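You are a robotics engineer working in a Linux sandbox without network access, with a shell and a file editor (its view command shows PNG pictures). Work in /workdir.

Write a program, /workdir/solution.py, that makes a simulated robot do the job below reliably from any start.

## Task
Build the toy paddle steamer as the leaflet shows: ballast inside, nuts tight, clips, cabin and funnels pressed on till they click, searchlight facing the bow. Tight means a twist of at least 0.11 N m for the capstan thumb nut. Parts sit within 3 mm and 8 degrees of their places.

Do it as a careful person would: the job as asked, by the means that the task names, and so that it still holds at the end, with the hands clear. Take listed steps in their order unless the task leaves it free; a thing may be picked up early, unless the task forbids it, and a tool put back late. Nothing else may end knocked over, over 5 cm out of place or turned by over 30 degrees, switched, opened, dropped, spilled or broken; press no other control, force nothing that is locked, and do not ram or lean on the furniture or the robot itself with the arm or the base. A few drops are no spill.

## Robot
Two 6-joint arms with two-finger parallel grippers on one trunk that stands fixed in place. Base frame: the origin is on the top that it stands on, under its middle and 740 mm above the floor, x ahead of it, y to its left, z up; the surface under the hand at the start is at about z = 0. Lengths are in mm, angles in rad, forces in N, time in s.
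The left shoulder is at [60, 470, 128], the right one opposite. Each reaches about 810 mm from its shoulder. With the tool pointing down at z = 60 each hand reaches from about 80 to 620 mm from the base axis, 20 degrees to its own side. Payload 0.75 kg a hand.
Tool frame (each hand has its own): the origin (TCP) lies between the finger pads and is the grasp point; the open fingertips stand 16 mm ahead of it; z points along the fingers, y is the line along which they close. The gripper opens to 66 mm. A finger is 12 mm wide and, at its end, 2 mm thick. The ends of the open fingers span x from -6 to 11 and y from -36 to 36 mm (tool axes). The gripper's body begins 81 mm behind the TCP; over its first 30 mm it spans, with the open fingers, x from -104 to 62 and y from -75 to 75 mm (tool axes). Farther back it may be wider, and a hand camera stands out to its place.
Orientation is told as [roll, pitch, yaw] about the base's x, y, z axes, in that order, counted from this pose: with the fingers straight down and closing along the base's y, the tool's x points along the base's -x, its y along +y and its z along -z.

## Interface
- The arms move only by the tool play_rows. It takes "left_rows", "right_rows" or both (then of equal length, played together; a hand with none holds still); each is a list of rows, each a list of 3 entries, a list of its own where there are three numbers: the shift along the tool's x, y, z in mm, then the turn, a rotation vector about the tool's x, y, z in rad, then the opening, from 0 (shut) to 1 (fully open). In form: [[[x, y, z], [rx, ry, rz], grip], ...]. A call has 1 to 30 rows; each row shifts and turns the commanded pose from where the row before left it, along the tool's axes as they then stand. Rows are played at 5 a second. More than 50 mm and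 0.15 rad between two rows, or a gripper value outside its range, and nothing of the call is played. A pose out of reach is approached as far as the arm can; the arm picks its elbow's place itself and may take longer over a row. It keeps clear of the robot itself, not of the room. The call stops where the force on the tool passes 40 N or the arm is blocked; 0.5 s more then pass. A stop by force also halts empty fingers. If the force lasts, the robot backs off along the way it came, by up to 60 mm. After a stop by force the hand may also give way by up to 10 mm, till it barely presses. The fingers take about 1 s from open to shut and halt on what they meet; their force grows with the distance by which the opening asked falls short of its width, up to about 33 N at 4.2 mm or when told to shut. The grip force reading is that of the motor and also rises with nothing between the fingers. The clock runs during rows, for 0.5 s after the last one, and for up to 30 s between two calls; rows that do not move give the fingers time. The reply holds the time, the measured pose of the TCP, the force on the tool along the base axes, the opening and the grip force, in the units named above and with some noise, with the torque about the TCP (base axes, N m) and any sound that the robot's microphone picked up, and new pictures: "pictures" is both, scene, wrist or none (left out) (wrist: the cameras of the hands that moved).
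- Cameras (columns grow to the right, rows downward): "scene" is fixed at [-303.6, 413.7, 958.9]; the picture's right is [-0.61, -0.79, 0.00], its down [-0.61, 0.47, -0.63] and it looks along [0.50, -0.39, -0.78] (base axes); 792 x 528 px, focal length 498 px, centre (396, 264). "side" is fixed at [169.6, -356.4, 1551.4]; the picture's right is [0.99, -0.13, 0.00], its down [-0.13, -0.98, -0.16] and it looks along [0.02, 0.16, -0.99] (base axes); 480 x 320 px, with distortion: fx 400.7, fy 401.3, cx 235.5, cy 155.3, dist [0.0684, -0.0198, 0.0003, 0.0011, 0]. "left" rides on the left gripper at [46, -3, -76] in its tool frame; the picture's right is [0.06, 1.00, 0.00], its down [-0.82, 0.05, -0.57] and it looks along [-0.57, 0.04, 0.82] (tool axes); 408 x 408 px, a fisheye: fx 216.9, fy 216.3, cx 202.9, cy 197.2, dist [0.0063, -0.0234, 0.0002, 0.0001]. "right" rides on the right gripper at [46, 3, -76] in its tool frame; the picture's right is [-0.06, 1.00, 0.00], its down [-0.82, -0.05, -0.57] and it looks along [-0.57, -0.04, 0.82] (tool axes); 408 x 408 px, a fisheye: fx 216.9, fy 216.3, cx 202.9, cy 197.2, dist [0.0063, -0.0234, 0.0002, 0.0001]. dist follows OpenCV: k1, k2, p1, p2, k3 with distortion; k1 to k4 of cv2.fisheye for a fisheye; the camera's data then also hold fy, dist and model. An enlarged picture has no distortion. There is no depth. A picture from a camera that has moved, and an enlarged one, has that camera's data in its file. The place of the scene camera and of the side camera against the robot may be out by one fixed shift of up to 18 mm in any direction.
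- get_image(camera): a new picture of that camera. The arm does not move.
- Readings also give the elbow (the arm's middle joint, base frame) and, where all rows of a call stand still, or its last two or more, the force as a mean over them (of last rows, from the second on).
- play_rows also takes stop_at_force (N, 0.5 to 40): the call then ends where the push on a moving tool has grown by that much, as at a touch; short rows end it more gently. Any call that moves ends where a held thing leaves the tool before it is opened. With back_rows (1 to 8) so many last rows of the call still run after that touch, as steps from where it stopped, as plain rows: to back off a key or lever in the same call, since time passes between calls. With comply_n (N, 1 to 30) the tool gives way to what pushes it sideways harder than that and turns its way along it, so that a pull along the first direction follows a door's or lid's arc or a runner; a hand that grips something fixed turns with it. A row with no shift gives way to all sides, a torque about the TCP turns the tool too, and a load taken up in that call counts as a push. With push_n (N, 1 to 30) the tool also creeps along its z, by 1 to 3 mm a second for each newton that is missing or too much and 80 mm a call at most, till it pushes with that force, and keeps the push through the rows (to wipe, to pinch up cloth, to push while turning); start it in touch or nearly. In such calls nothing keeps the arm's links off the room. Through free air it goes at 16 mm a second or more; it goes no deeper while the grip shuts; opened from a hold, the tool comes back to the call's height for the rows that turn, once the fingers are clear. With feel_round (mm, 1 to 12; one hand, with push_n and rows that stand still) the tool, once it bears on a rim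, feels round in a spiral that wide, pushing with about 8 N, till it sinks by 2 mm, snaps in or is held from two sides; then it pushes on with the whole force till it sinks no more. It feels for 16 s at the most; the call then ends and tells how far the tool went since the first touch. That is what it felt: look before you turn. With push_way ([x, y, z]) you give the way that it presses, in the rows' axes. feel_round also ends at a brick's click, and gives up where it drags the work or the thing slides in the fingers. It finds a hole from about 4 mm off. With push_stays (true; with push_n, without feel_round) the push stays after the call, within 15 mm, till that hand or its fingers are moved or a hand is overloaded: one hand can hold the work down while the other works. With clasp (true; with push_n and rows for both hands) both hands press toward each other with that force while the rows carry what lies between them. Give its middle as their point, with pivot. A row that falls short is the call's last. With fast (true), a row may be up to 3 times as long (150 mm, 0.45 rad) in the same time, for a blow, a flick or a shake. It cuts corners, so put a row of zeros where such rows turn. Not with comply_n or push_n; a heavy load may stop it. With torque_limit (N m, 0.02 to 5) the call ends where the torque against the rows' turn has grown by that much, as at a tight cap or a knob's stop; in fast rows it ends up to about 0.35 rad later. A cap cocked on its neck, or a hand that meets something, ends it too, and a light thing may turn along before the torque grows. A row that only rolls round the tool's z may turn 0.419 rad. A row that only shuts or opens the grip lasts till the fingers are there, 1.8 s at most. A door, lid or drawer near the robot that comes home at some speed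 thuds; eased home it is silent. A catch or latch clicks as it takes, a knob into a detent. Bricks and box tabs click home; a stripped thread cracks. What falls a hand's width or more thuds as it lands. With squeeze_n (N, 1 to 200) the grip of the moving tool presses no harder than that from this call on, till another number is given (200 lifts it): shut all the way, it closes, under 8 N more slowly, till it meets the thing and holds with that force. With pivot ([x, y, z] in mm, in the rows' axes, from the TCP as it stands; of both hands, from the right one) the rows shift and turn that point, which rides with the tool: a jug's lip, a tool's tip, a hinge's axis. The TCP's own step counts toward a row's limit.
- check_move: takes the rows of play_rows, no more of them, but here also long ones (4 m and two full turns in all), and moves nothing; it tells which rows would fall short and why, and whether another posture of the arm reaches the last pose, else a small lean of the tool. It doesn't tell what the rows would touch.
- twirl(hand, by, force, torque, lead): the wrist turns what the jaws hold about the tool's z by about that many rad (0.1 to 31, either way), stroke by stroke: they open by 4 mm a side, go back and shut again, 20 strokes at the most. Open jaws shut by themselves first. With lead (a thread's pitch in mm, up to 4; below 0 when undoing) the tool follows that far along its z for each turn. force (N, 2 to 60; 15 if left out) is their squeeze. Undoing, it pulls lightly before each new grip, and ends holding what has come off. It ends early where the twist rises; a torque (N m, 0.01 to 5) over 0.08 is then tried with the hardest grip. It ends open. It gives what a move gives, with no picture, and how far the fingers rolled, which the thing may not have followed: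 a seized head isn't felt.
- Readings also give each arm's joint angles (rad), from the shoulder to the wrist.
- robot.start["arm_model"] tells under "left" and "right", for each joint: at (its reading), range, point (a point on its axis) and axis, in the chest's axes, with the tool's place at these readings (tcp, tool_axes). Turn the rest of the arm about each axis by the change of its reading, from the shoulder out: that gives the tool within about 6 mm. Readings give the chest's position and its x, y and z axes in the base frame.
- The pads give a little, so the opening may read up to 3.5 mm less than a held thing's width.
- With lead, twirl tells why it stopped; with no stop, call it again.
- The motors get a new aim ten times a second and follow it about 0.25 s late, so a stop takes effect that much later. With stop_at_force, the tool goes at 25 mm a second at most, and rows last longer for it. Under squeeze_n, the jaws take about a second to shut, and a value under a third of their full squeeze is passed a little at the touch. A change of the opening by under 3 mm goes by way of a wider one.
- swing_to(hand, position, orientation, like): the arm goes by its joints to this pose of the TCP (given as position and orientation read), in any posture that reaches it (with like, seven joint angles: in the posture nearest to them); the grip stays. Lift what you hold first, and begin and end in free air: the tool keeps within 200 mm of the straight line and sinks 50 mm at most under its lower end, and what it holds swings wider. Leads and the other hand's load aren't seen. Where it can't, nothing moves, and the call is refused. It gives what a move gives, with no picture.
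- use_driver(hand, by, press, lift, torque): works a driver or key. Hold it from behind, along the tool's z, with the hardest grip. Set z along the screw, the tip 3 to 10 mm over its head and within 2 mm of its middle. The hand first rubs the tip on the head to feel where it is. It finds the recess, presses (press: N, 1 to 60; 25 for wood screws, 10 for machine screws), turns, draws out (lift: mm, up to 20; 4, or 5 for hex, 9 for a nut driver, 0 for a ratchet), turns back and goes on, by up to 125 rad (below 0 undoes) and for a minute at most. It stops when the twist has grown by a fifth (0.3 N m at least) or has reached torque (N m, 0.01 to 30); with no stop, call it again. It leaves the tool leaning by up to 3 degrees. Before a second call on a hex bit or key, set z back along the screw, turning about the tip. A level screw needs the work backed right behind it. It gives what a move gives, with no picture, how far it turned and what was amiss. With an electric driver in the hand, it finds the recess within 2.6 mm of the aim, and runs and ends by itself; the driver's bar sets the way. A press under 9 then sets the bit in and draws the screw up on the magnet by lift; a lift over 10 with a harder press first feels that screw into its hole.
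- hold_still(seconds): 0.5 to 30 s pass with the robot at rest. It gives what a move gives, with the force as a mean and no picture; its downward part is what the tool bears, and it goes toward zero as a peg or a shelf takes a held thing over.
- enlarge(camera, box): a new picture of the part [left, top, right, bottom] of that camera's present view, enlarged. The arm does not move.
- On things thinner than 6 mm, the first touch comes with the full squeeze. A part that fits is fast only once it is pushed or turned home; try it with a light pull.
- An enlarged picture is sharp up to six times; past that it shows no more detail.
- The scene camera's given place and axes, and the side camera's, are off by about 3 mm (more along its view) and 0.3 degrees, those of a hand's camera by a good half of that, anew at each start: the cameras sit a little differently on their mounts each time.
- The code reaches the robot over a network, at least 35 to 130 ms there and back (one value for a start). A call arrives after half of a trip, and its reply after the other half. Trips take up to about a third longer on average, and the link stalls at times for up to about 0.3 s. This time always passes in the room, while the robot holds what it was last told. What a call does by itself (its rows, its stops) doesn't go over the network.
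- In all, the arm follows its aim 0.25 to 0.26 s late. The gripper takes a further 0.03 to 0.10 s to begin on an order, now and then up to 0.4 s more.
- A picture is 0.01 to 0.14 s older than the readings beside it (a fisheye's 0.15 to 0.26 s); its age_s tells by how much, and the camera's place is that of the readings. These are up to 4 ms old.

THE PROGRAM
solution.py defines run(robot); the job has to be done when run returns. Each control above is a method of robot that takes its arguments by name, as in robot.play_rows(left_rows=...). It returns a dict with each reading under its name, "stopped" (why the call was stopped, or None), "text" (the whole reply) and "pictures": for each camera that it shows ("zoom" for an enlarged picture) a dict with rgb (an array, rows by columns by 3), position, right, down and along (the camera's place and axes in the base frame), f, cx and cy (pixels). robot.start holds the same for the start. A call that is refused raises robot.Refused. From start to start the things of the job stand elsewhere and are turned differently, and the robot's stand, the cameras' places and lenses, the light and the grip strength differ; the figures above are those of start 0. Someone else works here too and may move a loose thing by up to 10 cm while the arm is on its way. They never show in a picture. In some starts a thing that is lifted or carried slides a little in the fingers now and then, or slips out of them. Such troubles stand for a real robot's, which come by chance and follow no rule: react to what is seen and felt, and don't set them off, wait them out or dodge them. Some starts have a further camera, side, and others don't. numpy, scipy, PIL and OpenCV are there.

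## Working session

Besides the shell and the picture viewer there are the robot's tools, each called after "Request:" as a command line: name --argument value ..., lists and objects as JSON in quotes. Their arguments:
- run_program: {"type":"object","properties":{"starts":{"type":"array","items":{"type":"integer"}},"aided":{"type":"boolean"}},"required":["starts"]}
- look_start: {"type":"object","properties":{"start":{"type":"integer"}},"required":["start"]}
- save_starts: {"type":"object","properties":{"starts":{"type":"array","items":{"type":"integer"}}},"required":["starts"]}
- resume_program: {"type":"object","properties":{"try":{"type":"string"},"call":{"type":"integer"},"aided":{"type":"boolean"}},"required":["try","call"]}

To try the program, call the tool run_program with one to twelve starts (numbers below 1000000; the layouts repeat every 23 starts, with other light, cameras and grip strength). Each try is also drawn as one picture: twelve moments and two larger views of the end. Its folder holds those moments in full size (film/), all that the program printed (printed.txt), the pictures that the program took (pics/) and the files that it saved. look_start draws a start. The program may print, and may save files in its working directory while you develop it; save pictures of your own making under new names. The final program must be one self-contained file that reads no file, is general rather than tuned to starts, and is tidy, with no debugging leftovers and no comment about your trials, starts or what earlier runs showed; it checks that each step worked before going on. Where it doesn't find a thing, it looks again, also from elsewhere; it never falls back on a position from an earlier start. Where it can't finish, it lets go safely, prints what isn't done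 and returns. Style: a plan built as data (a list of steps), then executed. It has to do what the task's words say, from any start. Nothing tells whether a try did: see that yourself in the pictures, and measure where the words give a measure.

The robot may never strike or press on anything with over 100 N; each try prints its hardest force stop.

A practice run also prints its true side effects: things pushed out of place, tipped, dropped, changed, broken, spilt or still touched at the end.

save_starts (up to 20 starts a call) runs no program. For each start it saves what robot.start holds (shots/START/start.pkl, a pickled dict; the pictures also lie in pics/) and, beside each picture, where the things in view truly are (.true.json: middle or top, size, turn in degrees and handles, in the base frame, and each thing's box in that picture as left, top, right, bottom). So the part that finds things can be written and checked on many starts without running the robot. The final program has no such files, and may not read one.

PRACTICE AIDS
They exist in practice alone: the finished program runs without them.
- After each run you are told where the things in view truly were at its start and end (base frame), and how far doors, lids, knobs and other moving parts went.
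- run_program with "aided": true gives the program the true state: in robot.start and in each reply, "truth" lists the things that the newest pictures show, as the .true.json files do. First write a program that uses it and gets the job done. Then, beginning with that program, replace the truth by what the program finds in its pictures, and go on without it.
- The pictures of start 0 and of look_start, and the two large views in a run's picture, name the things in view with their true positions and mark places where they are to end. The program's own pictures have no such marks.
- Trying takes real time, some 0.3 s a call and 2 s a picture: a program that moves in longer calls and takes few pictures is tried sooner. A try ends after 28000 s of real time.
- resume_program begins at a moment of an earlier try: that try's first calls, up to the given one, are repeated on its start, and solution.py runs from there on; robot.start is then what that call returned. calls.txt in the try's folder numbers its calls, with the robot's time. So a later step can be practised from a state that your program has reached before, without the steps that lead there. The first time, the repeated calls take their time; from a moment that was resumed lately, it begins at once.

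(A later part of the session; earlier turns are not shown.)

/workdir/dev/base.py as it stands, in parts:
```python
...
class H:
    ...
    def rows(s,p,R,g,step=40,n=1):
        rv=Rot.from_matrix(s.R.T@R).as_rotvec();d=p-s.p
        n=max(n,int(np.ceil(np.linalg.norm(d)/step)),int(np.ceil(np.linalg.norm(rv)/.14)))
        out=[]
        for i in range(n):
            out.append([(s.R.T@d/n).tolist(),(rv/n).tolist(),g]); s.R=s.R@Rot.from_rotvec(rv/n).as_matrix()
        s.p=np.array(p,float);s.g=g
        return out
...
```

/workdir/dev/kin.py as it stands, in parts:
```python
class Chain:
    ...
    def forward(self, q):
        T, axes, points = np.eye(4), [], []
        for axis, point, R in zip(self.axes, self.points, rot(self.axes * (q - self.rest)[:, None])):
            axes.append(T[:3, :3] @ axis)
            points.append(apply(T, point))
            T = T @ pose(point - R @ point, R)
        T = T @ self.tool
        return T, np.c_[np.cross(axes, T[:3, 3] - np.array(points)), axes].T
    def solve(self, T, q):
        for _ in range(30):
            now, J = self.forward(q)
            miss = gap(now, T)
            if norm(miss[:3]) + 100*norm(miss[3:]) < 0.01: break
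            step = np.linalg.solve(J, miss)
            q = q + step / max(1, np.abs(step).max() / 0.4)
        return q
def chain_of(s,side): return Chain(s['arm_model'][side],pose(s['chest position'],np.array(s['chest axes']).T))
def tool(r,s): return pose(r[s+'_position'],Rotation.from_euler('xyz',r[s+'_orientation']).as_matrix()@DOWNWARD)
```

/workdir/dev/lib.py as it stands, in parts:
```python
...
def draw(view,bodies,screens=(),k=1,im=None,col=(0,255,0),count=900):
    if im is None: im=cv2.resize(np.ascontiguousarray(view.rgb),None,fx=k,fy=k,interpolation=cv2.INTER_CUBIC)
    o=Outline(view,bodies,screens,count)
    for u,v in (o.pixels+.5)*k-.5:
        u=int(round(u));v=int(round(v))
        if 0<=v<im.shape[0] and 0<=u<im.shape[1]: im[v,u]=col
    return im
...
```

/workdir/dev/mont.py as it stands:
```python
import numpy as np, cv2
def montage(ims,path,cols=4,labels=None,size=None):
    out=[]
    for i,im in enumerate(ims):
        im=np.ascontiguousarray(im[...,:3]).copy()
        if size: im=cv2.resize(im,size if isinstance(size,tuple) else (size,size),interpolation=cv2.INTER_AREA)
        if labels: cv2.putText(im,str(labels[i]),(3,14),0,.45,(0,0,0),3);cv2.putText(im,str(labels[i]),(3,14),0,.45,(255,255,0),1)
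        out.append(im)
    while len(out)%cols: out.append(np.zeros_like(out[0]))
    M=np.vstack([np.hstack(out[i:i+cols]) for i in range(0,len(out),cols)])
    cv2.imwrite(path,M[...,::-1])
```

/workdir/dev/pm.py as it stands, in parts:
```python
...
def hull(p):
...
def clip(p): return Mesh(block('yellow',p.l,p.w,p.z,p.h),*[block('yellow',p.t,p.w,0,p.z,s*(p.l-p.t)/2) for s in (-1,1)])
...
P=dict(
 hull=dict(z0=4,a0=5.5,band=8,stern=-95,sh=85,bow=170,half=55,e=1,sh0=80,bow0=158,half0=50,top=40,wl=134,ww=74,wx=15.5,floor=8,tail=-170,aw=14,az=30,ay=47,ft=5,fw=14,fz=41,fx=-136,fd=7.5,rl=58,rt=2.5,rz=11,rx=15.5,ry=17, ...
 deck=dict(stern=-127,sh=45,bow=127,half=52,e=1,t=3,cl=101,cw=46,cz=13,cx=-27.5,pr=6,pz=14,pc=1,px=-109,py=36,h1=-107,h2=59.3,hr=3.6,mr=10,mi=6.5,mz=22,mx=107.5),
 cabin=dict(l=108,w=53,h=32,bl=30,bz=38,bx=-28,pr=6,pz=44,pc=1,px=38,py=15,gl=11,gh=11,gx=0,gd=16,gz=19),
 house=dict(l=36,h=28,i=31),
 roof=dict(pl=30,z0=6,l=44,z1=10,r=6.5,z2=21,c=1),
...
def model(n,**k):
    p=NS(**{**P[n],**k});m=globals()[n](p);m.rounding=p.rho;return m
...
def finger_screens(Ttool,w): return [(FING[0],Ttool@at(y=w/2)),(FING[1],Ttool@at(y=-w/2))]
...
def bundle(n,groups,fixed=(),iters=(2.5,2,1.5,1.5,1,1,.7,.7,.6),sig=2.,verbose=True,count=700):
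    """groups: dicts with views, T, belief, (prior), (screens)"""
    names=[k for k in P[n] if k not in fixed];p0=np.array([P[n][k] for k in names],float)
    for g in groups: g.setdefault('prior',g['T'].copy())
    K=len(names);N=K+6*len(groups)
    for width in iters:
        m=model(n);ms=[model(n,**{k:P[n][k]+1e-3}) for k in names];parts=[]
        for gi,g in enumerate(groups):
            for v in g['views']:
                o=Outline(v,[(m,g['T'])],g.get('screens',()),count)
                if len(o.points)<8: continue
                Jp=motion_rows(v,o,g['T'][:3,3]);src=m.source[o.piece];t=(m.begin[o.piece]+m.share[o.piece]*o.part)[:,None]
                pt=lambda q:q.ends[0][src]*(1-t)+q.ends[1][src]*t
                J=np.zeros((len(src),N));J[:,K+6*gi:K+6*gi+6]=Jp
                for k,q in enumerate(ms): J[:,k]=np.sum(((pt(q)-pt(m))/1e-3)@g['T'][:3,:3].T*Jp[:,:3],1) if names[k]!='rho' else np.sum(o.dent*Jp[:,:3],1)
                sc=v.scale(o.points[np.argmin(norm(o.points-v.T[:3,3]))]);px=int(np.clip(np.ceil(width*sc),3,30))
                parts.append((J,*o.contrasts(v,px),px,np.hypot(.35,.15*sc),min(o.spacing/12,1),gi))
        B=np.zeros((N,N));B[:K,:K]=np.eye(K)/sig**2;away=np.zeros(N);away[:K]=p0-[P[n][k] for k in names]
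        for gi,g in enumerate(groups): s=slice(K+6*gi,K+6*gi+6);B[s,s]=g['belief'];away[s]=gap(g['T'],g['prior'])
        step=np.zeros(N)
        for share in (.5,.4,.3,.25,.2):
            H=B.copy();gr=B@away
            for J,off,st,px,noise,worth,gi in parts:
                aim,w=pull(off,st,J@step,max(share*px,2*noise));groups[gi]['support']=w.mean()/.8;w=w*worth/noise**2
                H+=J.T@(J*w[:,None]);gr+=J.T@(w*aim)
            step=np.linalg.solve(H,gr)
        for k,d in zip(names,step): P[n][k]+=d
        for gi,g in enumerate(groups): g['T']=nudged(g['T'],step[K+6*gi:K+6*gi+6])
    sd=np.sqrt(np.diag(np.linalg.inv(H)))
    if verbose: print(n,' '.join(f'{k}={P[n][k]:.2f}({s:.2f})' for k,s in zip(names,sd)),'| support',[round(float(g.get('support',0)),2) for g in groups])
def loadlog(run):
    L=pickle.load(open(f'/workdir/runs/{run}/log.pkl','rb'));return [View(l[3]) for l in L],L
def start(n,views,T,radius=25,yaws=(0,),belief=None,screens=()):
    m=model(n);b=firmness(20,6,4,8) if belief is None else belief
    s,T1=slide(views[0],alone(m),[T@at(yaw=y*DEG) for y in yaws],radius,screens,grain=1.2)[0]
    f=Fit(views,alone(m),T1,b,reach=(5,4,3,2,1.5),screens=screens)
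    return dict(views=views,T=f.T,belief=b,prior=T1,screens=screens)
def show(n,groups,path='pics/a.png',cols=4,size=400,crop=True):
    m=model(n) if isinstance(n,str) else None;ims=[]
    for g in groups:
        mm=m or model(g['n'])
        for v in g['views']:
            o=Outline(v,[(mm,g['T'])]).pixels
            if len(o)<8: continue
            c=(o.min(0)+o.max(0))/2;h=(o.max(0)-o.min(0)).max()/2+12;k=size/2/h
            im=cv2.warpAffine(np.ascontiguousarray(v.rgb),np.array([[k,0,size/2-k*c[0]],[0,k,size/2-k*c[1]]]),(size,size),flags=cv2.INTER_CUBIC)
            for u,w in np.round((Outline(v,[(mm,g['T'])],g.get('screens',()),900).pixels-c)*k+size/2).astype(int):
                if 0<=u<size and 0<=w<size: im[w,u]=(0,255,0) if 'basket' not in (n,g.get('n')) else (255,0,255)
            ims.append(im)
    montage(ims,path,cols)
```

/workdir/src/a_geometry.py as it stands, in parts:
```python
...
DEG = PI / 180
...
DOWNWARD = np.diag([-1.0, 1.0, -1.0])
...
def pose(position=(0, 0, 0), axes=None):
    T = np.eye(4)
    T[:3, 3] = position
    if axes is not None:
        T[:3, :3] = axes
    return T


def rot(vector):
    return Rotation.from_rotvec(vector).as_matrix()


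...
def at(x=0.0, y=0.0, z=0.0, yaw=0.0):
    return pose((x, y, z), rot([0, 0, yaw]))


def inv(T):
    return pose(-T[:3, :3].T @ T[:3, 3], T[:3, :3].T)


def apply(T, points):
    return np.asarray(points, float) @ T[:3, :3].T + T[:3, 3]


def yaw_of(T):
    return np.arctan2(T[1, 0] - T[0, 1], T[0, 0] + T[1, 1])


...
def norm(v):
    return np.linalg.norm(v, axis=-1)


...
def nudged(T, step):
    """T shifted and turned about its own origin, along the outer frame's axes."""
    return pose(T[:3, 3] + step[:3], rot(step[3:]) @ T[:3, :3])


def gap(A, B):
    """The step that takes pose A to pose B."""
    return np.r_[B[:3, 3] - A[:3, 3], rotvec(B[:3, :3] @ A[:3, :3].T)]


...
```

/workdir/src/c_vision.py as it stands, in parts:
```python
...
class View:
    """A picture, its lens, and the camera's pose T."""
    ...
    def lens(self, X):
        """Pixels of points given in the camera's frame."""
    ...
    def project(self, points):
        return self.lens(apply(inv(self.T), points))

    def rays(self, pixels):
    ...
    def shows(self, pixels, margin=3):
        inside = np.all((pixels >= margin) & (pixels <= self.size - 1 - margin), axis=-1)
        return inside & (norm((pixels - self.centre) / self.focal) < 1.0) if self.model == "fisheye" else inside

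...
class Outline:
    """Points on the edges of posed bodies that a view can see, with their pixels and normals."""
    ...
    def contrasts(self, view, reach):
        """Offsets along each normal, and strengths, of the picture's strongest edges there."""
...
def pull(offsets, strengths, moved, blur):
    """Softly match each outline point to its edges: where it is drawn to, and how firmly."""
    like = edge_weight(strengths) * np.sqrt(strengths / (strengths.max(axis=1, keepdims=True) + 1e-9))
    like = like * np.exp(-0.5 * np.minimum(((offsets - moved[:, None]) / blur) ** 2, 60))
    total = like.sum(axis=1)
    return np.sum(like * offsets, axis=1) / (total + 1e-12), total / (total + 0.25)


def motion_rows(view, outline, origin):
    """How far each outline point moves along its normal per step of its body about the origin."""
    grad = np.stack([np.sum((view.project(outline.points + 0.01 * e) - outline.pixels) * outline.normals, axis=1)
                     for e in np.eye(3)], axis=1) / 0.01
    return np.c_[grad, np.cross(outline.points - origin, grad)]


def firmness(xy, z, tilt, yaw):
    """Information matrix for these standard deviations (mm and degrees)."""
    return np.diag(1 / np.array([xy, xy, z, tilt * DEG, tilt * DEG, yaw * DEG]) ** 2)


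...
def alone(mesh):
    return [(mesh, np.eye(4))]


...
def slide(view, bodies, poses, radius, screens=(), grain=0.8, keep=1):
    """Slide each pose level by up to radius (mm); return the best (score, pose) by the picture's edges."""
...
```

```bash
cd /workdir; ls -la --time-style=full-iso runs/006*/{solution.py,log.pkl} | cut -c35-; tail -qn1 runs/006*/printed.txt
```

```text
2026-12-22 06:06:06.805463823 +0000 runs/006_start0/log.pkl
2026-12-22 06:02:20.733293017 +0000 runs/006_start0/solution.py
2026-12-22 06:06:22.033464465 +0000 runs/006_start1/log.pkl
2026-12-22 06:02:54.176340657 +0000 runs/006_start1/solution.py
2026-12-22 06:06:02.655784638 +0000 runs/006_start13/log.pkl
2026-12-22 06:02:54.641695330 +0000 runs/006_start13/solution.py
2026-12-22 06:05:52.825463233 +0000 runs/006_start4/log.pkl
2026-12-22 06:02:20.073327315 +0000 runs/006_start4/solution.py
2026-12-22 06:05:56.741463398 +0000 runs/006_start7/log.pkl
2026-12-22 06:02:19.355238131 +0000 runs/006_start7/solution.py
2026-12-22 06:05:55.637463352 +0000 runs/006_start9/log.pkl
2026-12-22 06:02:20.531191532 +0000 runs/006_start9/solution.py
real 225.04209113121033
real 206.6436870098114
real 186.943199634552
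real 211.74076008796692
real 216.02450323104858
real 214.14473724365234
```

```bash
cd /workdir
cat > dev/cal1.py <<'EOF'
exec(open('dev/lib.py').read());exec(open('dev/pm.py').read());exec(open('dev/kin.py').read())
m=model('hull');D={}
for k in (0,1,4,7,9,13):
    L=pickle.load(open(f'runs/006_start{k}/log.pkl','rb'));S=pickle.load(open(f'runs/006_start{k}/start.pkl','rb'))
    h=[t for t in S['truth'] if 'hull' in t['name']][0];B=at(h['centre'][0],h['centre'][1],0,h['yaw']*DEG)
    for s in ('left','right'):
        ch=chain_of(S,s);rows=[];E=np.eye(4)
        for tag,side,r,pic,C in L:
            if side!=s or tag=='hand': continue
            T=tool(r,s);qr=np.array(r[s+'_joint angles'])[ch.used];q=ch.solve(T,qr);u=ch.solve(C,q)
            row=dict(tag=tag,q=q,qr=qr,u=u,T=T,F=np.r_[r[s+'_force'],np.array(r[s+'_wrist_torque'])*1000],J=ch.forward(q)[1])
            if tag=='pic':
                v=View(pic);scr=finger_screens(T,66);best=None
                for rx,ry in [(0,0),(4,0),(-4,0),(0,4),(0,-4),(4,4),(-4,4),(4,-4),(-4,-4)]:
                    B1=T@pose((0,0,0),T[:3,:3].T@rot([rx*DEG,ry*DEG,0])@T[:3,:3])@inv(T)@B
                    sc,T1=slide(v,alone(m),[B1@at(yaw=y*DEG) for y in (-3,0,3)],20,scr,grain=2)[0]
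                    f=Fit([v],alone(m),T1,firmness(20,10,4,5),screens=scr,reach=(8,6,4,3,2,1.5))
                    if best is None or f.support>best.support: best=f
                    if best.support>.8: break
                row.update(Tt=B@inv(best.T)@T,sup=best.support,info=best.information,Bs=best.T)
            rows.append(row)
        D[k,s]=dict(rows=rows,S={a:b for a,b in S.items() if a!='pictures'},B=B)
        g=np.array([gap(r['T'],r['Tt'])*[1,1,1,57.3,57.3,57.3] for r in rows if r.get('sup',0)>.7])
        print(k,s,len(g),'mean',g.mean(0).round(1),'sd',g.std(0).round(1),'q-qr',np.abs([r['q']-r['qr'] for r in rows]).max().round(4))
pickle.dump(D,open('dev/cal.pkl','wb'))
EOF
time python3 dev/cal1.py
```

```text
0 left 21 mean [-0.6 -2.1  2.   0.7 -1.3 -1. ] sd [2.  0.9 2.  0.6 1.4 0.3] q-qr 0.028
0 right 21 mean [-0.  -4.4  2.3 -0.5  1.6  0.3] sd [1.7 1.4 1.2 0.3 0.7 0.3] q-qr 0.0029
1 left 21 mean [ 2.   3.6  2.2  2.1 -1.4 -3. ] sd [3.3 1.2 1.5 0.4 1.8 0.4] q-qr 0.0352
1 right 21 mean [-2.2 -2.3  2.8  1.5  2.1 -2.7] sd [1.  0.9 1.3 0.2 0.7 0.3] q-qr 0.0477
4 left 21 mean [ 0.4 -2.2  2.5  2.5 -4.5 -0.1] sd [4.6 1.5 1.6 0.7 2.  0.7] q-qr 0.0118
4 right 21 mean [-4.9 -0.1  0.4  1.4  1.4 -2.8] sd [1.5 0.9 0.6 0.2 0.7 0.2] q-qr 0.0026
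7 left 21 mean [-1.8 -4.   3.  -1.2  0.5 -0.1] sd [5.1 2.3 2.9 0.7 1.5 0.4] q-qr 0.0227
7 right 21 mean [ 1.6  7.7  1.6 -1.8 -6.3  1.6] sd [2.6 2.2 2.1 0.5 1.  1.2] q-qr 0.0029
9 left 21 mean [-2.6  1.5  4.6 -1.4  1.   2.1] sd [1.8 1.5 0.9 0.3 0.8 0.4] q-qr 0.0126
9 right 21 mean [-5.   7.5  1.4  1.5 -1.5 -0.3] sd [1.2 1.  1.5 0.4 0.9 0.2] q-qr 0.0294
13 left 21 mean [-0.3  1.   2.6  1.2 -1.   0.4] sd [0.9 2.5 0.5 1.1 0.3 0.2] q-qr 0.0036
13 right 21 mean [-1.5 -1.7  2.6 -0.5  1.1  0.6] sd [2.3 1.1 2.1 0.6 0.6 0.5] q-qr 0.0339
real	0m33.191s
user	0m32.938s
sys	0m0.263s
```

```bash
cd /workdir; cat > dev/cal2.py <<'EOF'
exec(open('dev/lib.py').read());exec(open('dev/kin.py').read())
D=pickle.load(open('dev/cal.pkl','rb'))
d=D[7,'left'];ch=chain_of(d['S'],'left')
for r in d['rows']:
    if r['tag']=='pic':
        qt=ch.solve(r['Tt'],r['q'])
        print((r['q']).round(1),'dq',((qt-r['q'])/DEG).round(1),'q-u',((r['q']-r['u'])*1000).round(0),'qr',np.abs(r['q']-r['qr']).max().round(3),round(r['sup'],2))
# stiffness: tau = J^T F vs (u-q)
for s in ('left','right'):
    X=[];Y=[]
    for k in (0,1,4,7,9,13):
        R=D[k,s]['rows'];X.append(np.array([r['q']-r['u'] for r in R]));Y.append(np.array([r['J'].T@r['F']/1000 for r in R]))
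    for x,y in zip(X[:3],Y[:3]): print(s,'K',np.array([np.polyfit(x[:,j],y[:,j],1)[0] for j in range(6)]).round(0),'range',(np.percentile(x,[5,95],axis=0)*1000).round(0).T.astype(int).tolist())
EOF
python3 dev/cal2.py
```

```text
[ 1.3  0.9  0.6 -0.   1.7  0.5] dq [ 0.2  0.3 -1.2  1.2  0.1  0.5] q-u [ -4.   3.  12. -15.  -1.   4.] qr 0.003 0.77
[1.3 0.9 0.6 0.  1.7 0.5] dq [ 0.3 -0.8  1.2  0.8 -1.7  0.4] q-u [ -1.   9.   0. -16.   2.  -2.] qr 0.004 0.75
[ 1.3  0.9  0.7 -0.1  1.6  0.4] dq [ 0.7 -0.7  1.  -0.  -1.6  0.9] q-u [  5.  49.  -2. -12.   6.   6.] qr 0.001 0.78
[ 1.1  0.6  1.2 -0.   1.4  1.1] dq [ 0.9 -1.1  1.3 -0.6 -2.3  1.2] q-u [  5.  44.  -8. -20.   2.   3.] qr 0.002 0.88
[ 1.1  0.6  1.1 -0.   1.5  1.8] dq [ 0.9 -1.8  2.6 -0.8 -3.3  1.1] q-u [ -1.   0.  15. -15.  -9.  -0.] qr 0.001 0.83
[ 1.2  1.   0.3 -0.   1.8  1.5] dq [ 0.5 -3.2  5.8  0.  -4.3  0.4] q-u [-105.  -46.    0.  -15.   33.  569.] qr 0.023 0.78
[ 1.3  0.6  1.2 -0.   1.4  0.5] dq [ 0.3 -0.3  0.   0.7 -0.9  0.4] q-u [ -31. -411.  800.  -15. -345.  668.] qr 0.001 0.84
[1.3 0.5 1.3 0.1 1.3 0.5] dq [ 0.1 -0.7  0.9  1.  -1.6 -0.2] q-u [   3. -488.  970.    7. -492.  662.] qr 0.001 0.72
[ 1.3  0.5  1.4 -0.1  1.3  0.5] dq [-0.1 -0.2 -0.4  1.4 -0.4 -0.6] q-u [  22. -505.  968.  -42. -375.  743.] qr 0.002 0.82
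[ 1.2  0.4  1.4 -0.   1.4 -0.3] dq [ 0.4 -0.3 -0.1  0.8 -0.4  0.3] q-u [ -13. -439.  800.  -20. -323.  680.] qr 0.001 0.85
[ 1.2  0.6  0.9 -0.   1.6  1.1] dq [ 0.5 -0.9  1.1  0.2 -1.9  0.4] q-u [ -72. -454.  800.  -17. -340.  603.] qr 0.003 0.84
[ 1.2  0.6  1.  -0.   1.6  1.9] dq [ 0.7 -0.5  0.4 -0.2 -1.4  0.9] q-u [ -49. -425.  800.  -16. -337.  634.] qr 0.001 0.84
[ 1.3  0.1  1.9 -0.   1.2  2.7] dq [-2.   0.4  0.   0.5 -0.7 -3.8] q-u [ 193. -374.  594.  -17. -195.  887.] qr 0.001 0.9
[1.3 0.1 1.9 0.1 1.2 2.7] dq [-5.2 -1.5  0.2  6.1  0.8 -8.2] q-u [ 174. -397.  606.    9. -268.  844.] qr 0.002 0.86
[ 1.3  0.   1.9 -0.1  1.2  2.7] dq [-0.8  1.6 -1.5 -0.2  0.3 -1.1] q-u [ 213. -389.  591.  -40. -116.  926.] qr 0.001 0.88
[ 1.3  0.5  1.1 -0.2  1.5  1.6] dq [ 0.8 -0.1 -0.3 -0.1 -0.7  0.9] q-u [ -24. -451.  800.  -70. -197.  710.] qr 0.001 0.86
[ 1.5  0.3  1.6 -0.4  1.2  0.8] dq [-0.8 -0.1 -2.4  3.6  1.5 -2.7] q-u [ 163. -196.  364. -192.  139.  916.] qr 0.002 0.77
[ 1.3  0.5  1.3 -0.1  1.5 -0.2] dq [ 0.2  0.  -0.7  1.2  0.1 -0.2] q-u [   4. -551. 1023.   79. -332.  772.] qr 0.002 0.78
[ 1.2  0.3  1.5 -0.   1.4  1.1] dq [-0.1 -0.  -0.6  1.  -0.5 -0.3] q-u [  30. -760. 1412.  -12. -621.  710.] qr 0.002 0.84
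[1.2 0.3 1.5 0.1 1.3 1.1] dq [-0.5  0.7 -2.2  1.8  1.4 -0.4] q-u [  41. -513.  919.   16. -429.  701.] qr 0.001 0.84
[ 1.2  0.3  1.6 -0.1  1.4  1.1] dq [ 0.2  0.1 -0.8  0.7 -0.2  0. ] q-u [  56. -577. 1022.  -33. -367.  771.] qr 0.002 0.82
left K [-0.  1. -2. -0.  2. -0.] range [[-405, -14], [-461, -1], [-5, 898], [-149, 161], [-433, 24], [-1287, 34]]
left K [-0.  2. -3. -1.  5.  0.] range [[-199, -1], [-369, 94], [-98, 778], [-72, 87], [-377, -2], [-665, 0]]
left K [-0. -1. -0. -0.  0. -0.] range [[-349, 2], [-363, 143], [-242, 726], [-141, 151], [-397, 40], [-1203, 2]]
right K [  52.  -18.  230.   15. -168.    3.] range [[-2, 8], [-7, 37], [-15, 17], [-21, -7], [-5, 16], [1, 14]]
right K [ 5.  1. -2.  0.  0.  0.] range [[-22, 53], [-299, 46], [-21, 558], [-134, 34], [-272, 90], [-2, 562]]
right K [  30.  -23.  248.   -2. -148.    2.] range [[-2, 7], [-3, 42], [-12, 8], [-17, -5], [-3, 12], [-1, 15]]
```

```bash
cd /workdir; cat > dev/cal2.py <<'EOF'
exec(open('dev/lib.py').read());exec(open('dev/kin.py').read())
import re
for k in (7,1,9):
    L=pickle.load(open(f'runs/006_start{k}/log.pkl','rb'));n=0
    for tag,s,r,pic,C in L:
        if tag=='hand': continue
        T=tool(r,s);e=gap(C,T)
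        extra=[l for l in r['text'].split('\n') if not re.match(r'(left_|right_|time_s|chest|truth)',l)]
        if norm(e[:3])>25 and n<1 or r['stopped'] and n<3: print(k,s,tag,C[:3,3],round(yaw_of(C@pose((0,0,0),DOWNWARD)),2),e,r['stopped'],[x[:300] for x in extra],r[s+'_joint angles']);n+=1
EOF
python3 dev/cal2.py; grep -v "^$" runs/006_start7/calls.txt | sed -n '22,34p' | cut -c1-260
```

```text
7 left band [253.05 -68.41 112.86] -0.84 [ -1.95   1.81 -27.46   0.06   0.01   0.  ] None ["left joints allow a turn about the tool's z of: [3.316, -2.618]"] [1.253, 0.874, 0.0, 0.661, -0.072, 1.599, 0.415]
1 left pic [308.59 -86.86 118.28] 0.0 [21.11 42.16 -6.78  0.   -0.04 -0.3 ] None ["left joints allow a turn about the tool's z of: [3.84, -2.269]"] [1.098, 1.038, 0.0, 0.255, -0.031, 1.829, 0.791]
9 right pic [311.44  81.74  95.39] 0.1 [ 20.46 -45.64  25.01  -0.    -0.     0.53] None ["right joints allow a turn about the tool's z of: [2.443, -3.491]"] [1.079, 1.021, 0.0, 0.257, -0.003, 1.862, 0.45]
22 19.9 s get_image
23 22.1 s play_rows
24 22.9 s play_rows
25 23.0 s get_image
26 24.1 s play_rows
27 24.9 s play_rows
28 25.0 s get_image
29 26.0 s play_rows
30 26.8 s play_rows
31 26.9 s get_image
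32 28.7 s play_rows
33 29.6 s play_rows
34 29.7 s get_image
```

```bash
cd /workdir
cat > dev/cal3.py <<'EOF'
exec(open('dev/lib.py').read());exec(open('dev/kin.py').read())
D=pickle.load(open('dev/cal.pkl','rb'))
def adj(p,o): # step about p -> step about o
    A=np.eye(6);d=o-p;A[:3,3:]=-np.array([[0,-d[2],d[1]],[d[2],0,-d[0]],[-d[1],d[0],0]]);return A
def grav(ch,q):
    T,J=ch.forward(q);tau=np.zeros(6)
    Ts=np.eye(4);P=[];A=[]
    for axis,point,R in zip(ch.axes,ch.points,rot(ch.axes*(q-ch.rest)[:,None])):
        A.append(Ts[:3,:3]@axis);P.append(apply(Ts,point));Ts=Ts@pose(point-R@point,R)
    ms=[((P[1]+P[2])/2,1.3,1),((P[2]+P[4])/2,1.0,2),(P[4],.4,3),(apply(T,[0,0,-120]),.9,5)]
    for c,m,last in ms:
        for j in range(last+1): tau[j]+=np.cross(c-P[j],[0,0,-9.81*m])@A[j]/1000
    return tau
def run(useg,useb,verbose=False):
    out=[];allr=[]
    for (k,s),d in D.items():
        ch=chain_of(d['S'],s);rows=[r for r in d['rows']];A=[];y=[];W=[];prev=None;sg=np.zeros(6)
        for r in rows:
            if prev is not None: dq=r['q']-prev;sg=np.where(np.abs(dq)>.006,np.sign(dq),sg)
            prev=r['q']
            if r.get('sup',0)<.75: continue
            T=r['T'];J=r['J'];R=T[:3,:3];tau=grav(ch,r['q'])
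            M=np.zeros((6,6));M[:3,:3]=R;M[3:,3:]=R
            cam=adj(apply(T,[46,0,-76]),T[:3,3])@M
            hb=-adj(d['B'][:3,3],T[:3,3])
            A.append(np.c_[J,cam,hb,J*tau*useg,J*sg*useb]);y.append(gap(T,r['Tt']))
            a=adj(T[:3,3],r['Bs'][:3,3]);C=np.linalg.inv(a.T@r['info']@a)+np.diag([.2,.2,.2,.001,.001,.001])**2;W.append(np.linalg.inv(C))
        sd=np.r_[[.05]*6,[1.5]*3,[.003]*3,.4,.4,.3,.001,.001,.006,[.02]*6,[.02]*6]
        H=np.diag(1/sd**2)+sum(a.T@w@a for a,w in zip(A,W));x=np.linalg.solve(H,sum(a.T@w@b for a,w,b in zip(A,W,y)))
        res=np.array([b-a@x for a,b in zip(A,y)]);allr.append(res)
        if verbose: print(k,s[0],'off',(x[:6]/DEG).round(1),'cam',x[6:9].round(1),'g',(x[18:24]/DEG).round(2)[1:5],'b',(x[24:]/DEG).round(2))
    print(useg,useb,'rms',(np.concatenate(allr).std(0)*[1,1,1,57.3,57.3,57.3]).round(2),'med',(np.median(np.abs(np.concatenate(allr)),0)*[1,1,1,57.3,57.3,57.3]).round(2))
run(0,0);run(1,0);run(0,1);run(1,1,True)
print(grav(chain_of(D[0,'left']['S'],'left'),np.array([1,.5,1,0,1.5,0])))
EOF
python3 dev/cal3.py
```

```text
0 0 rms [1.92 1.03 1.29 0.46 0.99 0.24] med [0.64 0.38 0.37 0.16 0.41 0.07]
1 0 rms [1.91 1.03 1.28 0.46 0.99 0.24] med [0.64 0.36 0.38 0.15 0.4  0.07]
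0 1 rms [1.91 1.03 1.29 0.46 0.99 0.25] med [0.63 0.35 0.39 0.14 0.42 0.07]
0 l off [ 0.8 -0.8 -5.1 -1.6 -0.1 -0.4] cam [ 0.6  0.5 -2.1] g [ 0.09  0.92 -0.63 -0.76] b [ 0.02 -0.04  0.05  0.01  0.03 -0.02]
0 r off [-1.   0.2 -0.2  1.5  1.9 -1.5] cam [ 2.1  0.3 -0.2] g [ 0.   -0.1   0.67  0.58] b [-0.01 -0.   -0.    0.    0.01  0.04]
1 l off [ 0.7  1.4  1.5 -2.8  1.2 -2.4] cam [ 3.   1.3 -4.4] g [-0.04 -0.48 -0.25  0.32] b [0.01 0.03 0.03 0.01 0.05 0.01]
1 r off [-0.9 -0.9 -1.2  2.7  0.   1.9] cam [-0.7  0.2  1.8] g [0.01 0.3  0.65 0.88] b [-0.01  0.    0.    0.01 -0.01  0.01]
4 l off [ 2.   0.7  0.2 -5.2 -0.1  2.2] cam [ 3.8  0.1 -5.8] g [ 0.03 -0.2   0.2  -0.4 ] b [ 0.01  0.01  0.01  0.07  0.04 -0.02]
4 r off [-0.5 -1.3  0.7  2.2 -0.3  1.4] cam [0.2 0.2 3.2] g [ 0.05 -0.04  0.94  1.33] b [-0.   -0.   -0.01  0.01  0.    0.  ]
7 l off [ 0.4  0.  -1.3  0.4 -0.5  0.8] cam [-0.2 -0.4 -1.1] g [-0.    0.17  1.2  -0.68] b [-0.04 -0.01 -0.    0.06  0.03  0.08]
7 r off [ 2.7  1.7 -0.  -6.5 -0.5  1.2] cam [ 2.1  0.5 -2.6] g [-0.05 -0.3  -0.25  0.14] b [-0.02  0.    0.03  0.02  0.05  0.03]
9 l off [-0.9 -0.7  0.4  2.2 -0.5  0.9] cam [ 1.5 -0.5 -3.3] g [ 0.01  0.05 -0.49 -0.  ] b [-0.02  0.   -0.01  0.01  0.   -0.03]
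9 r off [ 0.8 -0.6 -1.3 -0.5 -1.8  0.5] cam [-0.   1.3 -0.6] g [ 0.04  0.29  0.35 -1.07] b [ 0.   -0.02  0.    0.02 -0.02  0.04]
13 l off [ 0.4  1.1  0.5 -1.4  0.5  1.5] cam [ 2.3 -0.5 -5.4] g [-0.04 -0.2  -0.88 -0.9 ] b [ 0.    0.02  0.03 -0.    0.01 -0.03]
13 r off [-0.3 -0.1 -0.3  0.9  0.5 -1. ] cam [ 1.3  0.  -1.6] g [-0.01  0.11  0.01 -0.09] b [ 0.02 -0.01 -0.02 -0.03  0.03  0.12]
1 1 rms [1.89 1.04 1.26 0.46 0.98 0.24] med [0.64 0.37 0.39 0.16 0.41 0.07]
[ 0.   11.06  5.38 -0.    0.1  -0.  ]
```

```bash
cd /workdir; cat > dev/cal4.py <<'EOF'
src=open('dev/cal3.py').read();exec(src[:src.index('run(0,0)')]);exec(open('dev/pm.py').read())
m=model('hull');ims=[];lab=[]
for (k,s),d in D.items():
    L=[l for l in pickle.load(open(f'runs/006_start{k}/log.pkl','rb')) if l[1]==s and l[0]!='hand']
    g=np.median([gap(r['T'],r['Tt']) for r in d['rows'] if 'sup' in r],axis=0)
    for r,l in zip(d['rows'],L):
        if 'sup' not in r: continue
        v=View(l[3]);scr=finger_screens(r['T'],66);fs=[]
        for B0 in (r['Bs'],r['T']@inv(nudged(r['T'],g))@d['B']):
            f=Fit([v],alone(m),B0,firmness(50,50,20,20),screens=scr,reach=(4,3,3,2,2,2,1.5,1.5,1.5,1,1),count=600);fs.append(f)
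        f=max(fs,key=lambda f:f.support);ch=gap(r['Bs'],f.T)
        if k in(4,) and s=='left':
            print(round(r['sup'],2),[round(x.support,2) for x in fs],(ch[3:]/DEG).round(1),(gap(fs[0].T,fs[1].T)[3:]/DEG).round(1),(np.sqrt(np.diag(np.linalg.inv(f.information)))[3:]/DEG).round(2),(gap(r['T'],d['B']@inv(f.T)@r['T'])[3:]/DEG).round(1))
            ims.append(draw(v,[(m,f.T)],scr,k=2)[:520,100:716])
        r.update(Tt=d['B']@inv(f.T)@r['T'],sup=f.support,info=f.information,Bs=f.T)
pickle.dump(D,open('dev/cal.pkl','wb'))
run(0,0);run(1,0);run(1,1)
montage([ims[i] for i in (0,3,5,6)],'pics/a.png',2)
EOF
python3 dev/cal4.py
```

```text
0.83 [0.83, 0.83] [ 0. -0. -0.] [0. 0. 0.] [0.1  0.15 0.04] [ 1.7 -5.7  0.2]
0.81 [0.81, 0.81] [0. 0. 0.] [-0. -0. -0.] [0.08 0.14 0.04] [ 1.8 -6.6  0. ]
0.82 [0.82, 0.82] [0.1 0.1 0. ] [ 0. -0.  0.] [0.11 0.17 0.05] [ 1.4 -6.9 -0.1]
0.84 [0.84, 0.84] [ 0. -0.  0.] [ 0.  0. -0.] [0.11 0.13 0.04] [ 1.3 -5.3  1.4]
0.86 [0.86, 0.86] [ 0.1 -0.1  0. ] [ 0. -0.  0.] [0.09 0.12 0.04] [ 2.  -5.7  0.7]
0.9 [0.9, 0.9] [ 0.   0.1 -0. ] [-0. -0.  0.] [0.45 0.37 0.3 ] [ 2.5 -3.3 -0.2]
0.88 [0.88, 0.89] [-0.   0.1  0. ] [-0.  0.  0.] [0.14 0.15 0.1 ] [ 2.9 -3.7 -0.2]
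0.89 [0.89, 0.89] [ 0.  0. -0.] [ 0.  0. -0.] [0.1  0.13 0.07] [ 2.8 -3.9 -0.3]
0.89 [0.89, 0.89] [-0.   0.1  0. ] [ 0.  0. -0.] [0.18 0.19 0.14] [ 3.  -3.5 -0.2]
0.84 [0.83, 0.83] [-0.  -0.1  0. ] [-0. -0.  0.] [0.1  0.13 0.1 ] [ 2.6 -3.8 -0.8]
0.87 [0.87, 0.87] [-0.3  0.1  0.1] [ 0. -0. -0.] [0.26 0.19 0.08] [ 3.4 -3.4 -0.7]
0.87 [0.87, 0.87] [-0.4  0.1 -0. ] [-0. -0. -0.] [0.2  0.19 0.06] [ 4.4 -2.6 -0.4]
0.83 [0.82, 0.82] [0.1 0.1 0. ] [-0.  0. -0.] [0.12 0.17 0.04] [ 1.8 -6.6  1.6]
0.92 [0.92, 0.92] [0. 0. 0.] [-0. -0. -0.] [0.16 0.2  0.04] [ 2.7 -2.9 -0.9]
0.91 [0.91, 0.91] [-1.3  0.   0.4] [ 0.1  0.2 -0.1] [0.55 1.29 0.16] [  3.7 -11.2   0.4]
0.88 [0.88, 0.88] [ 0.3  0.2 -0.1] [-0. -0. -0.] [0.27 0.25 0.15] [ 3.5 -2.  -1.3]
0.89 [0.88, 0.88] [-0.1 -0.   0.1] [ 0. -0.  0.] [0.17 0.18 0.12] [ 3.  -2.5 -0.7]
0.83 [0.84, 0.84] [-0.1  0.   0.1] [0. 0. 0.] [0.11 0.13 0.1 ] [ 2.  -3.5 -1.1]
0.86 [0.86, 0.86] [ 0. -0. -0.] [ 0.  0. -0.] [0.11 0.18 0.06] [ 2.5 -3.7  0.1]
0.88 [0.88, 0.87] [-0.  0. -0.] [ 0. -0.  0.] [0.08 0.16 0.04] [ 2.7 -4.1 -0.3]
0.86 [0.85, 0.85] [-0.  -0.1  0. ] [-0.  0.  0.] [0.15 0.19 0.07] [ 2.5 -3.8  0.4]
0 0 rms [2.22 1.68 1.4  0.68 1.03 0.34] med [0.65 0.36 0.38 0.17 0.43 0.08]
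1 0 rms [2.2  1.67 1.37 0.68 1.02 0.34] med [0.65 0.35 0.42 0.16 0.42 0.08]
1 1 rms [2.19 1.69 1.38 0.68 1.02 0.35] med [0.65 0.37 0.41 0.17 0.42 0.07]
```

View /workdir/pics/a.png

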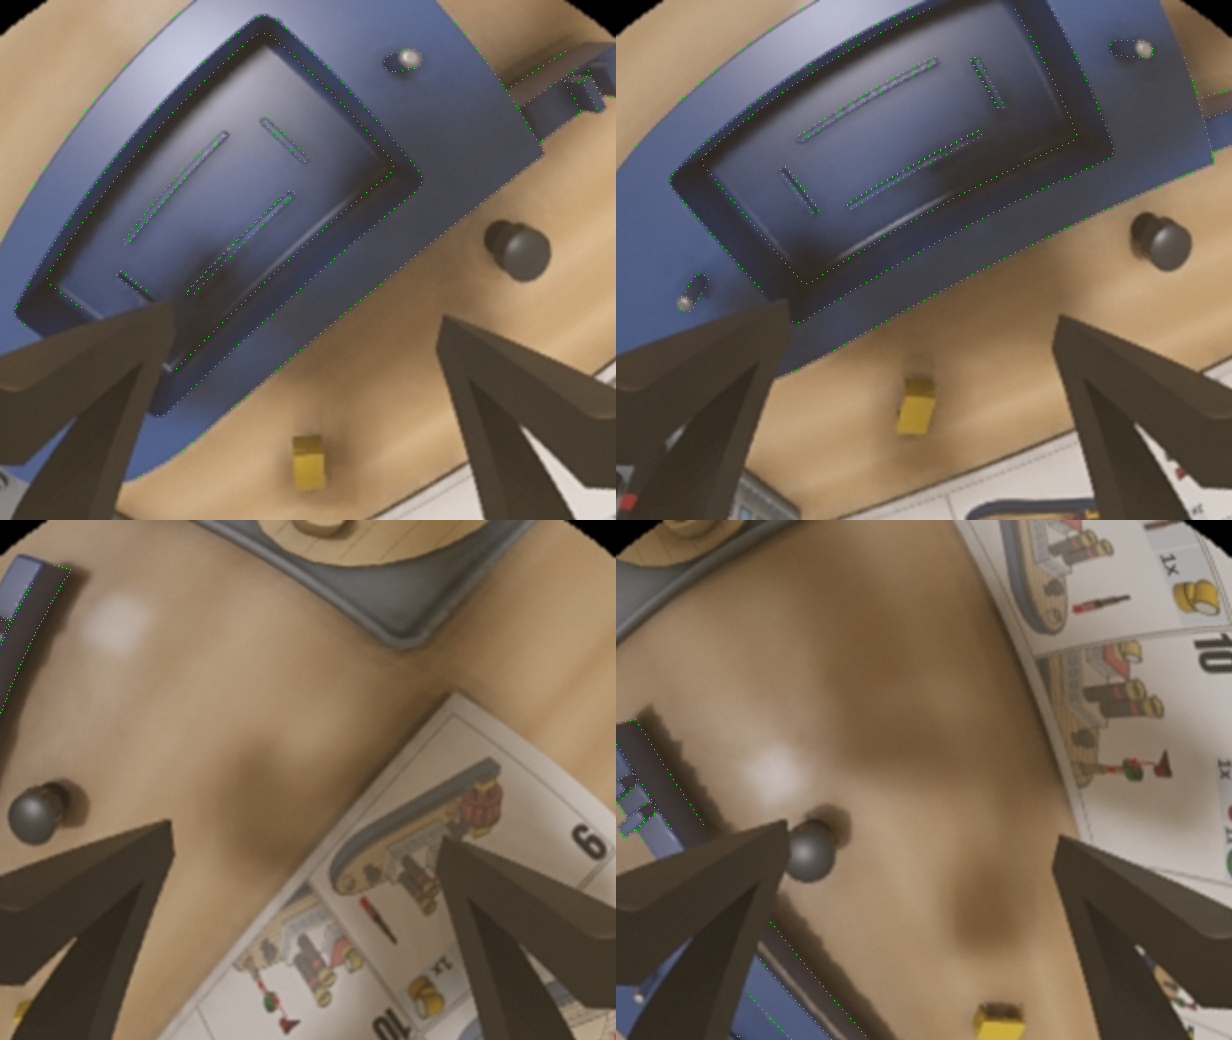

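```bash
cd /workdir; cat > dev/cal5.py <<'EOF'
exec(open('dev/lib.py').read());exec(open('dev/pm.py').read())
for run,pairs in (('004_start0',[(20,21),(22,23),(26,27),(28,29),(28,30),(32,33),(38,39),(40,41),(36,37)]),('005_start23',[(25,26),(11,12),(21,22),(37,38),(39,40),(28,29)])):
  A,LA=loadlog(run);rows={'left':[],'right':[]}
  for i,j in pairs:
    w,z=A[i],A[j];uv=np.stack(np.meshgrid(np.arange(408.),np.arange(408.)),-1)
    p=z.project(z.T[:3,3]+100*w.rays(uv)).astype(np.float32);ok=z.shows(p,8)
    sg=max(z.focal[0]/217*.6,.3)
    a=cv2.remap(cv2.GaussianBlur(z.rgb,(0,0),sg),p[...,0],p[...,1],cv2.INTER_LINEAR);g=lambda x:cv2.cvtColor(np.ascontiguousarray(x),cv2.COLOR_RGB2GRAY)
    a=g(a);b=g(w.rgb);a=np.clip(a*(b[ok].mean()/a[ok].mean()),0,255).astype(np.uint8)
    c=cv2.goodFeaturesToTrack(b,100,.03,8,mask=cv2.erode(ok.astype(np.uint8),np.ones((15,15))))
    d,st,er=cv2.calcOpticalFlowPyrLK(b,a,c,None,winSize=(13,13),maxLevel=1);c=c[:,0];d=d[:,0]-c
    rows[LA[i][1]].append(np.c_[c,d][(st[:,0]>0)&(norm(d)<4)])
  for s,r in rows.items():
    r=np.concatenate(r);x=(r[:,:2]-204)/217;r2=(x**2).sum(1)[:,None]
    J=np.concatenate([np.c_[np.ones(len(x)),np.zeros(len(x)),x[:,0],x[:,0]*r2[:,0]],np.c_[np.zeros(len(x)),np.ones(len(x)),x[:,1],x[:,1]*r2[:,0]]]);y=np.r_[r[:,2],r[:,3]]
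    c=np.linalg.lstsq(J,y,rcond=None)[0];print(run,s,len(r),c,'res',np.median(np.abs(y-J@c)).round(2))
EOF
python3 dev/cal5.py
```

```text
004_start0 left 163 [0.25 1.27 0.86 1.36] res 0.58
004_start0 right 263 [ 0.2   0.21  0.   -0.04] res 0.22
005_start23 left 59 [0.43 0.14 0.33 0.67] res 0.28
005_start23 right 230 [ 0.    0.29 -0.25  1.28] res 0.23
```

```bash
cd /workdir; cat > dev/cal6.py <<'EOF'
src=open('dev/cal3.py').read();exec(src[:src.index('run(0,0)')]);exec(open('dev/pm.py').read())
n='hull';names=[k for k in P[n] if k not in ('bow','tail','band','top','rt','rho')];K=len(names);p0=np.array([P[n][k] for k in names])
items=[];keys=list(D)
for gi,(k,s) in enumerate(keys):
    L=[l for l in pickle.load(open(f'runs/006_start{k}/log.pkl','rb')) if l[1]==s and l[0]!='hand']
    for r,l in zip(D[k,s]['rows'],L):
        if r.get('sup',0)>.75 and np.sqrt(np.diag(np.linalg.inv(r['info'])))[3:].max()<.3*DEG: items.append((gi,r,View(l[3])))
print(len(items));G=len(keys);N=K+4*G+6*len(items);lens=np.zeros((G,4));USE=float(sys.argv[1])
for width in (2,1.5,1.5,1.2,1,1):
    m=model(n);ms=[model(n,**{k:P[n][k]+1e-3}) for k in names];parts=[]
    for ii,(gi,r,v) in enumerate(items):
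        if not hasattr(v,'f0'): v.f0,v.c0,v.d0=v.focal.copy(),v.centre.copy(),list(v.dist)
        v.focal=v.f0*(1+lens[gi,0]/217);v.centre=v.c0+lens[gi,1:3];v.dist=[v.d0[0]+lens[gi,3]/217]+v.d0[1:]
        T=r['Bs'];o=Outline(v,[(m,T)],finger_screens(r['T'],66),500)
        Jp=motion_rows(v,o,T[:3,3]);sr=m.source[o.piece];t=(m.begin[o.piece]+m.share[o.piece]*o.part)[:,None]
        pt=lambda q:q.ends[0][sr]*(1-t)+q.ends[1][sr]*t
        Jm=np.stack([np.sum(((pt(q)-pt(m))/1e-3)@T[:3,:3].T*Jp[:,:3],1) for q in ms],1)
        x=(o.pixels-v.centre)/217;xn=(x*o.normals).sum(1)
        J=np.c_[Jm,xn,o.normals,xn*(x**2).sum(1),Jp];idx=np.r_[np.arange(K),K+4*gi+np.arange(4),K+4*G+6*ii+np.arange(6)]
        parts.append((J,idx,*o.contrasts(v,3)))
    b=np.r_[[1.]*K,[1/USE**2]*4*G,[1e-4]*6*len(items)];away=np.r_[p0-[P[n][k] for k in names],-lens.ravel(),np.zeros(6*len(items))];step=np.zeros(N)
    for it in range(4):
        H=np.diag(b);g=b*away;sup=[]
        for J,idx,off,st in parts:
            aim,w=pull(off,st,J@step[idx],max(width*.6,.7));sup.append(w.mean());w=w*2
            H[np.ix_(idx,idx)]+=J.T@(J*w[:,None]);g[idx]+=J.T@(w*aim)
        step=np.linalg.solve(H,g)
    for k,d in zip(names,step): P[n][k]+=d
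    lens+=step[K:K+4*G].reshape(G,4)
    for ii,(gi,r,v) in enumerate(items): r['Bs']=nudged(r['Bs'],step[K+4*G+6*ii:][:6]);r['Tt']=D[keys[gi]]['B']@inv(r['Bs'])@r['T'];r['good']=1
print(np.mean(sup),' '.join(f'{k}={P[n][k]:.2f}' for k in names));print(lens.T.round(1))
for d in D.values():
    for r in d['rows']:
        if 'good' not in r: r['sup']=0
run(0,0);run(1,0);run(1,1)
pickle.dump((D,P[n]),open(f'dev/cal_{sys.argv[1]}.pkl','wb'))
EOF
python3 dev/cal6.py 0.01 | grep -v '^ *\[' & python3 dev/cal6.py 3 > /tmp/o; wait; cat /tmp/o
```

```text
229
0.6386325432389166 z0=9.14 a0=6.30 stern=-95.82 sh=78.84 half=55.24 e=0.99 sh0=78.87 bow0=163.19 half0=54.19 wl=134.61 ww=74.45 wx=14.67 floor=7.23 aw=15.31 az=31.78 ay=46.98 ft=5.60 fw=13.44 fz=42.72 fx=-135.95 fd=7.36 rl=59.95 rz=7.38 rx=14.65 ry=17.28 rw=23.35 rd=42.26 s1=-68.73 s2=98.08 sr=2.76 sz=57.18
0 0 rms [1.54 0.79 1.26 0.41 0.94 0.19] med [0.63 0.33 0.41 0.14 0.37 0.08]
1 0 rms [1.51 0.77 1.22 0.41 0.93 0.18] med [0.6  0.29 0.39 0.14 0.39 0.08]
1 1 rms [1.52 0.76 1.22 0.41 0.92 0.18] med [0.56 0.29 0.42 0.14 0.37 0.08]
229
0.6396894098297891 z0=8.58 a0=6.32 stern=-95.66 sh=79.24 half=55.15 e=1.00 sh0=78.78 bow0=163.45 half0=53.93 wl=134.35 ww=74.29 wx=14.70 floor=7.42 aw=15.34 az=31.81 ay=46.97 ft=5.62 fw=13.43 fz=42.77 fx=-135.89 fd=7.38 rl=59.69 rz=7.51 rx=14.71 ry=17.24 rw=23.23 rd=42.17 s1=-68.55 s2=97.96 sr=2.76 sz=57.13
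[[ 1.9 -0.4  2.1 -0.1  2.9 -1.1 -3.4 -0.8  0.3 -0.1  0.8 -4. ]
 [-0.8  0.9 -0.   1.3 -1.3  1.1 -0.9  1.4  2.5  0.   1.3  2.3]
 [-0.4  0.2 -0.6  0.3 -1.   0.4  2.2 -0.7 -0.  -1.6 -1.1 -1.9]
 [-1.5 -0.7 -2.1 -0.6 -2.4 -0.2  0.1 -0.7 -1.2 -1.3 -1.8  0.4]]
0 0 rms [1.5  0.84 1.08 0.42 0.92 0.21] med [0.6  0.34 0.38 0.15 0.38 0.09]
1 0 rms [1.47 0.82 1.07 0.41 0.91 0.21] med [0.58 0.31 0.36 0.14 0.38 0.09]
1 1 rms [1.48 0.81 1.08 0.41 0.91 0.2 ] med [0.58 0.29 0.38 0.14 0.38 0.08]
```

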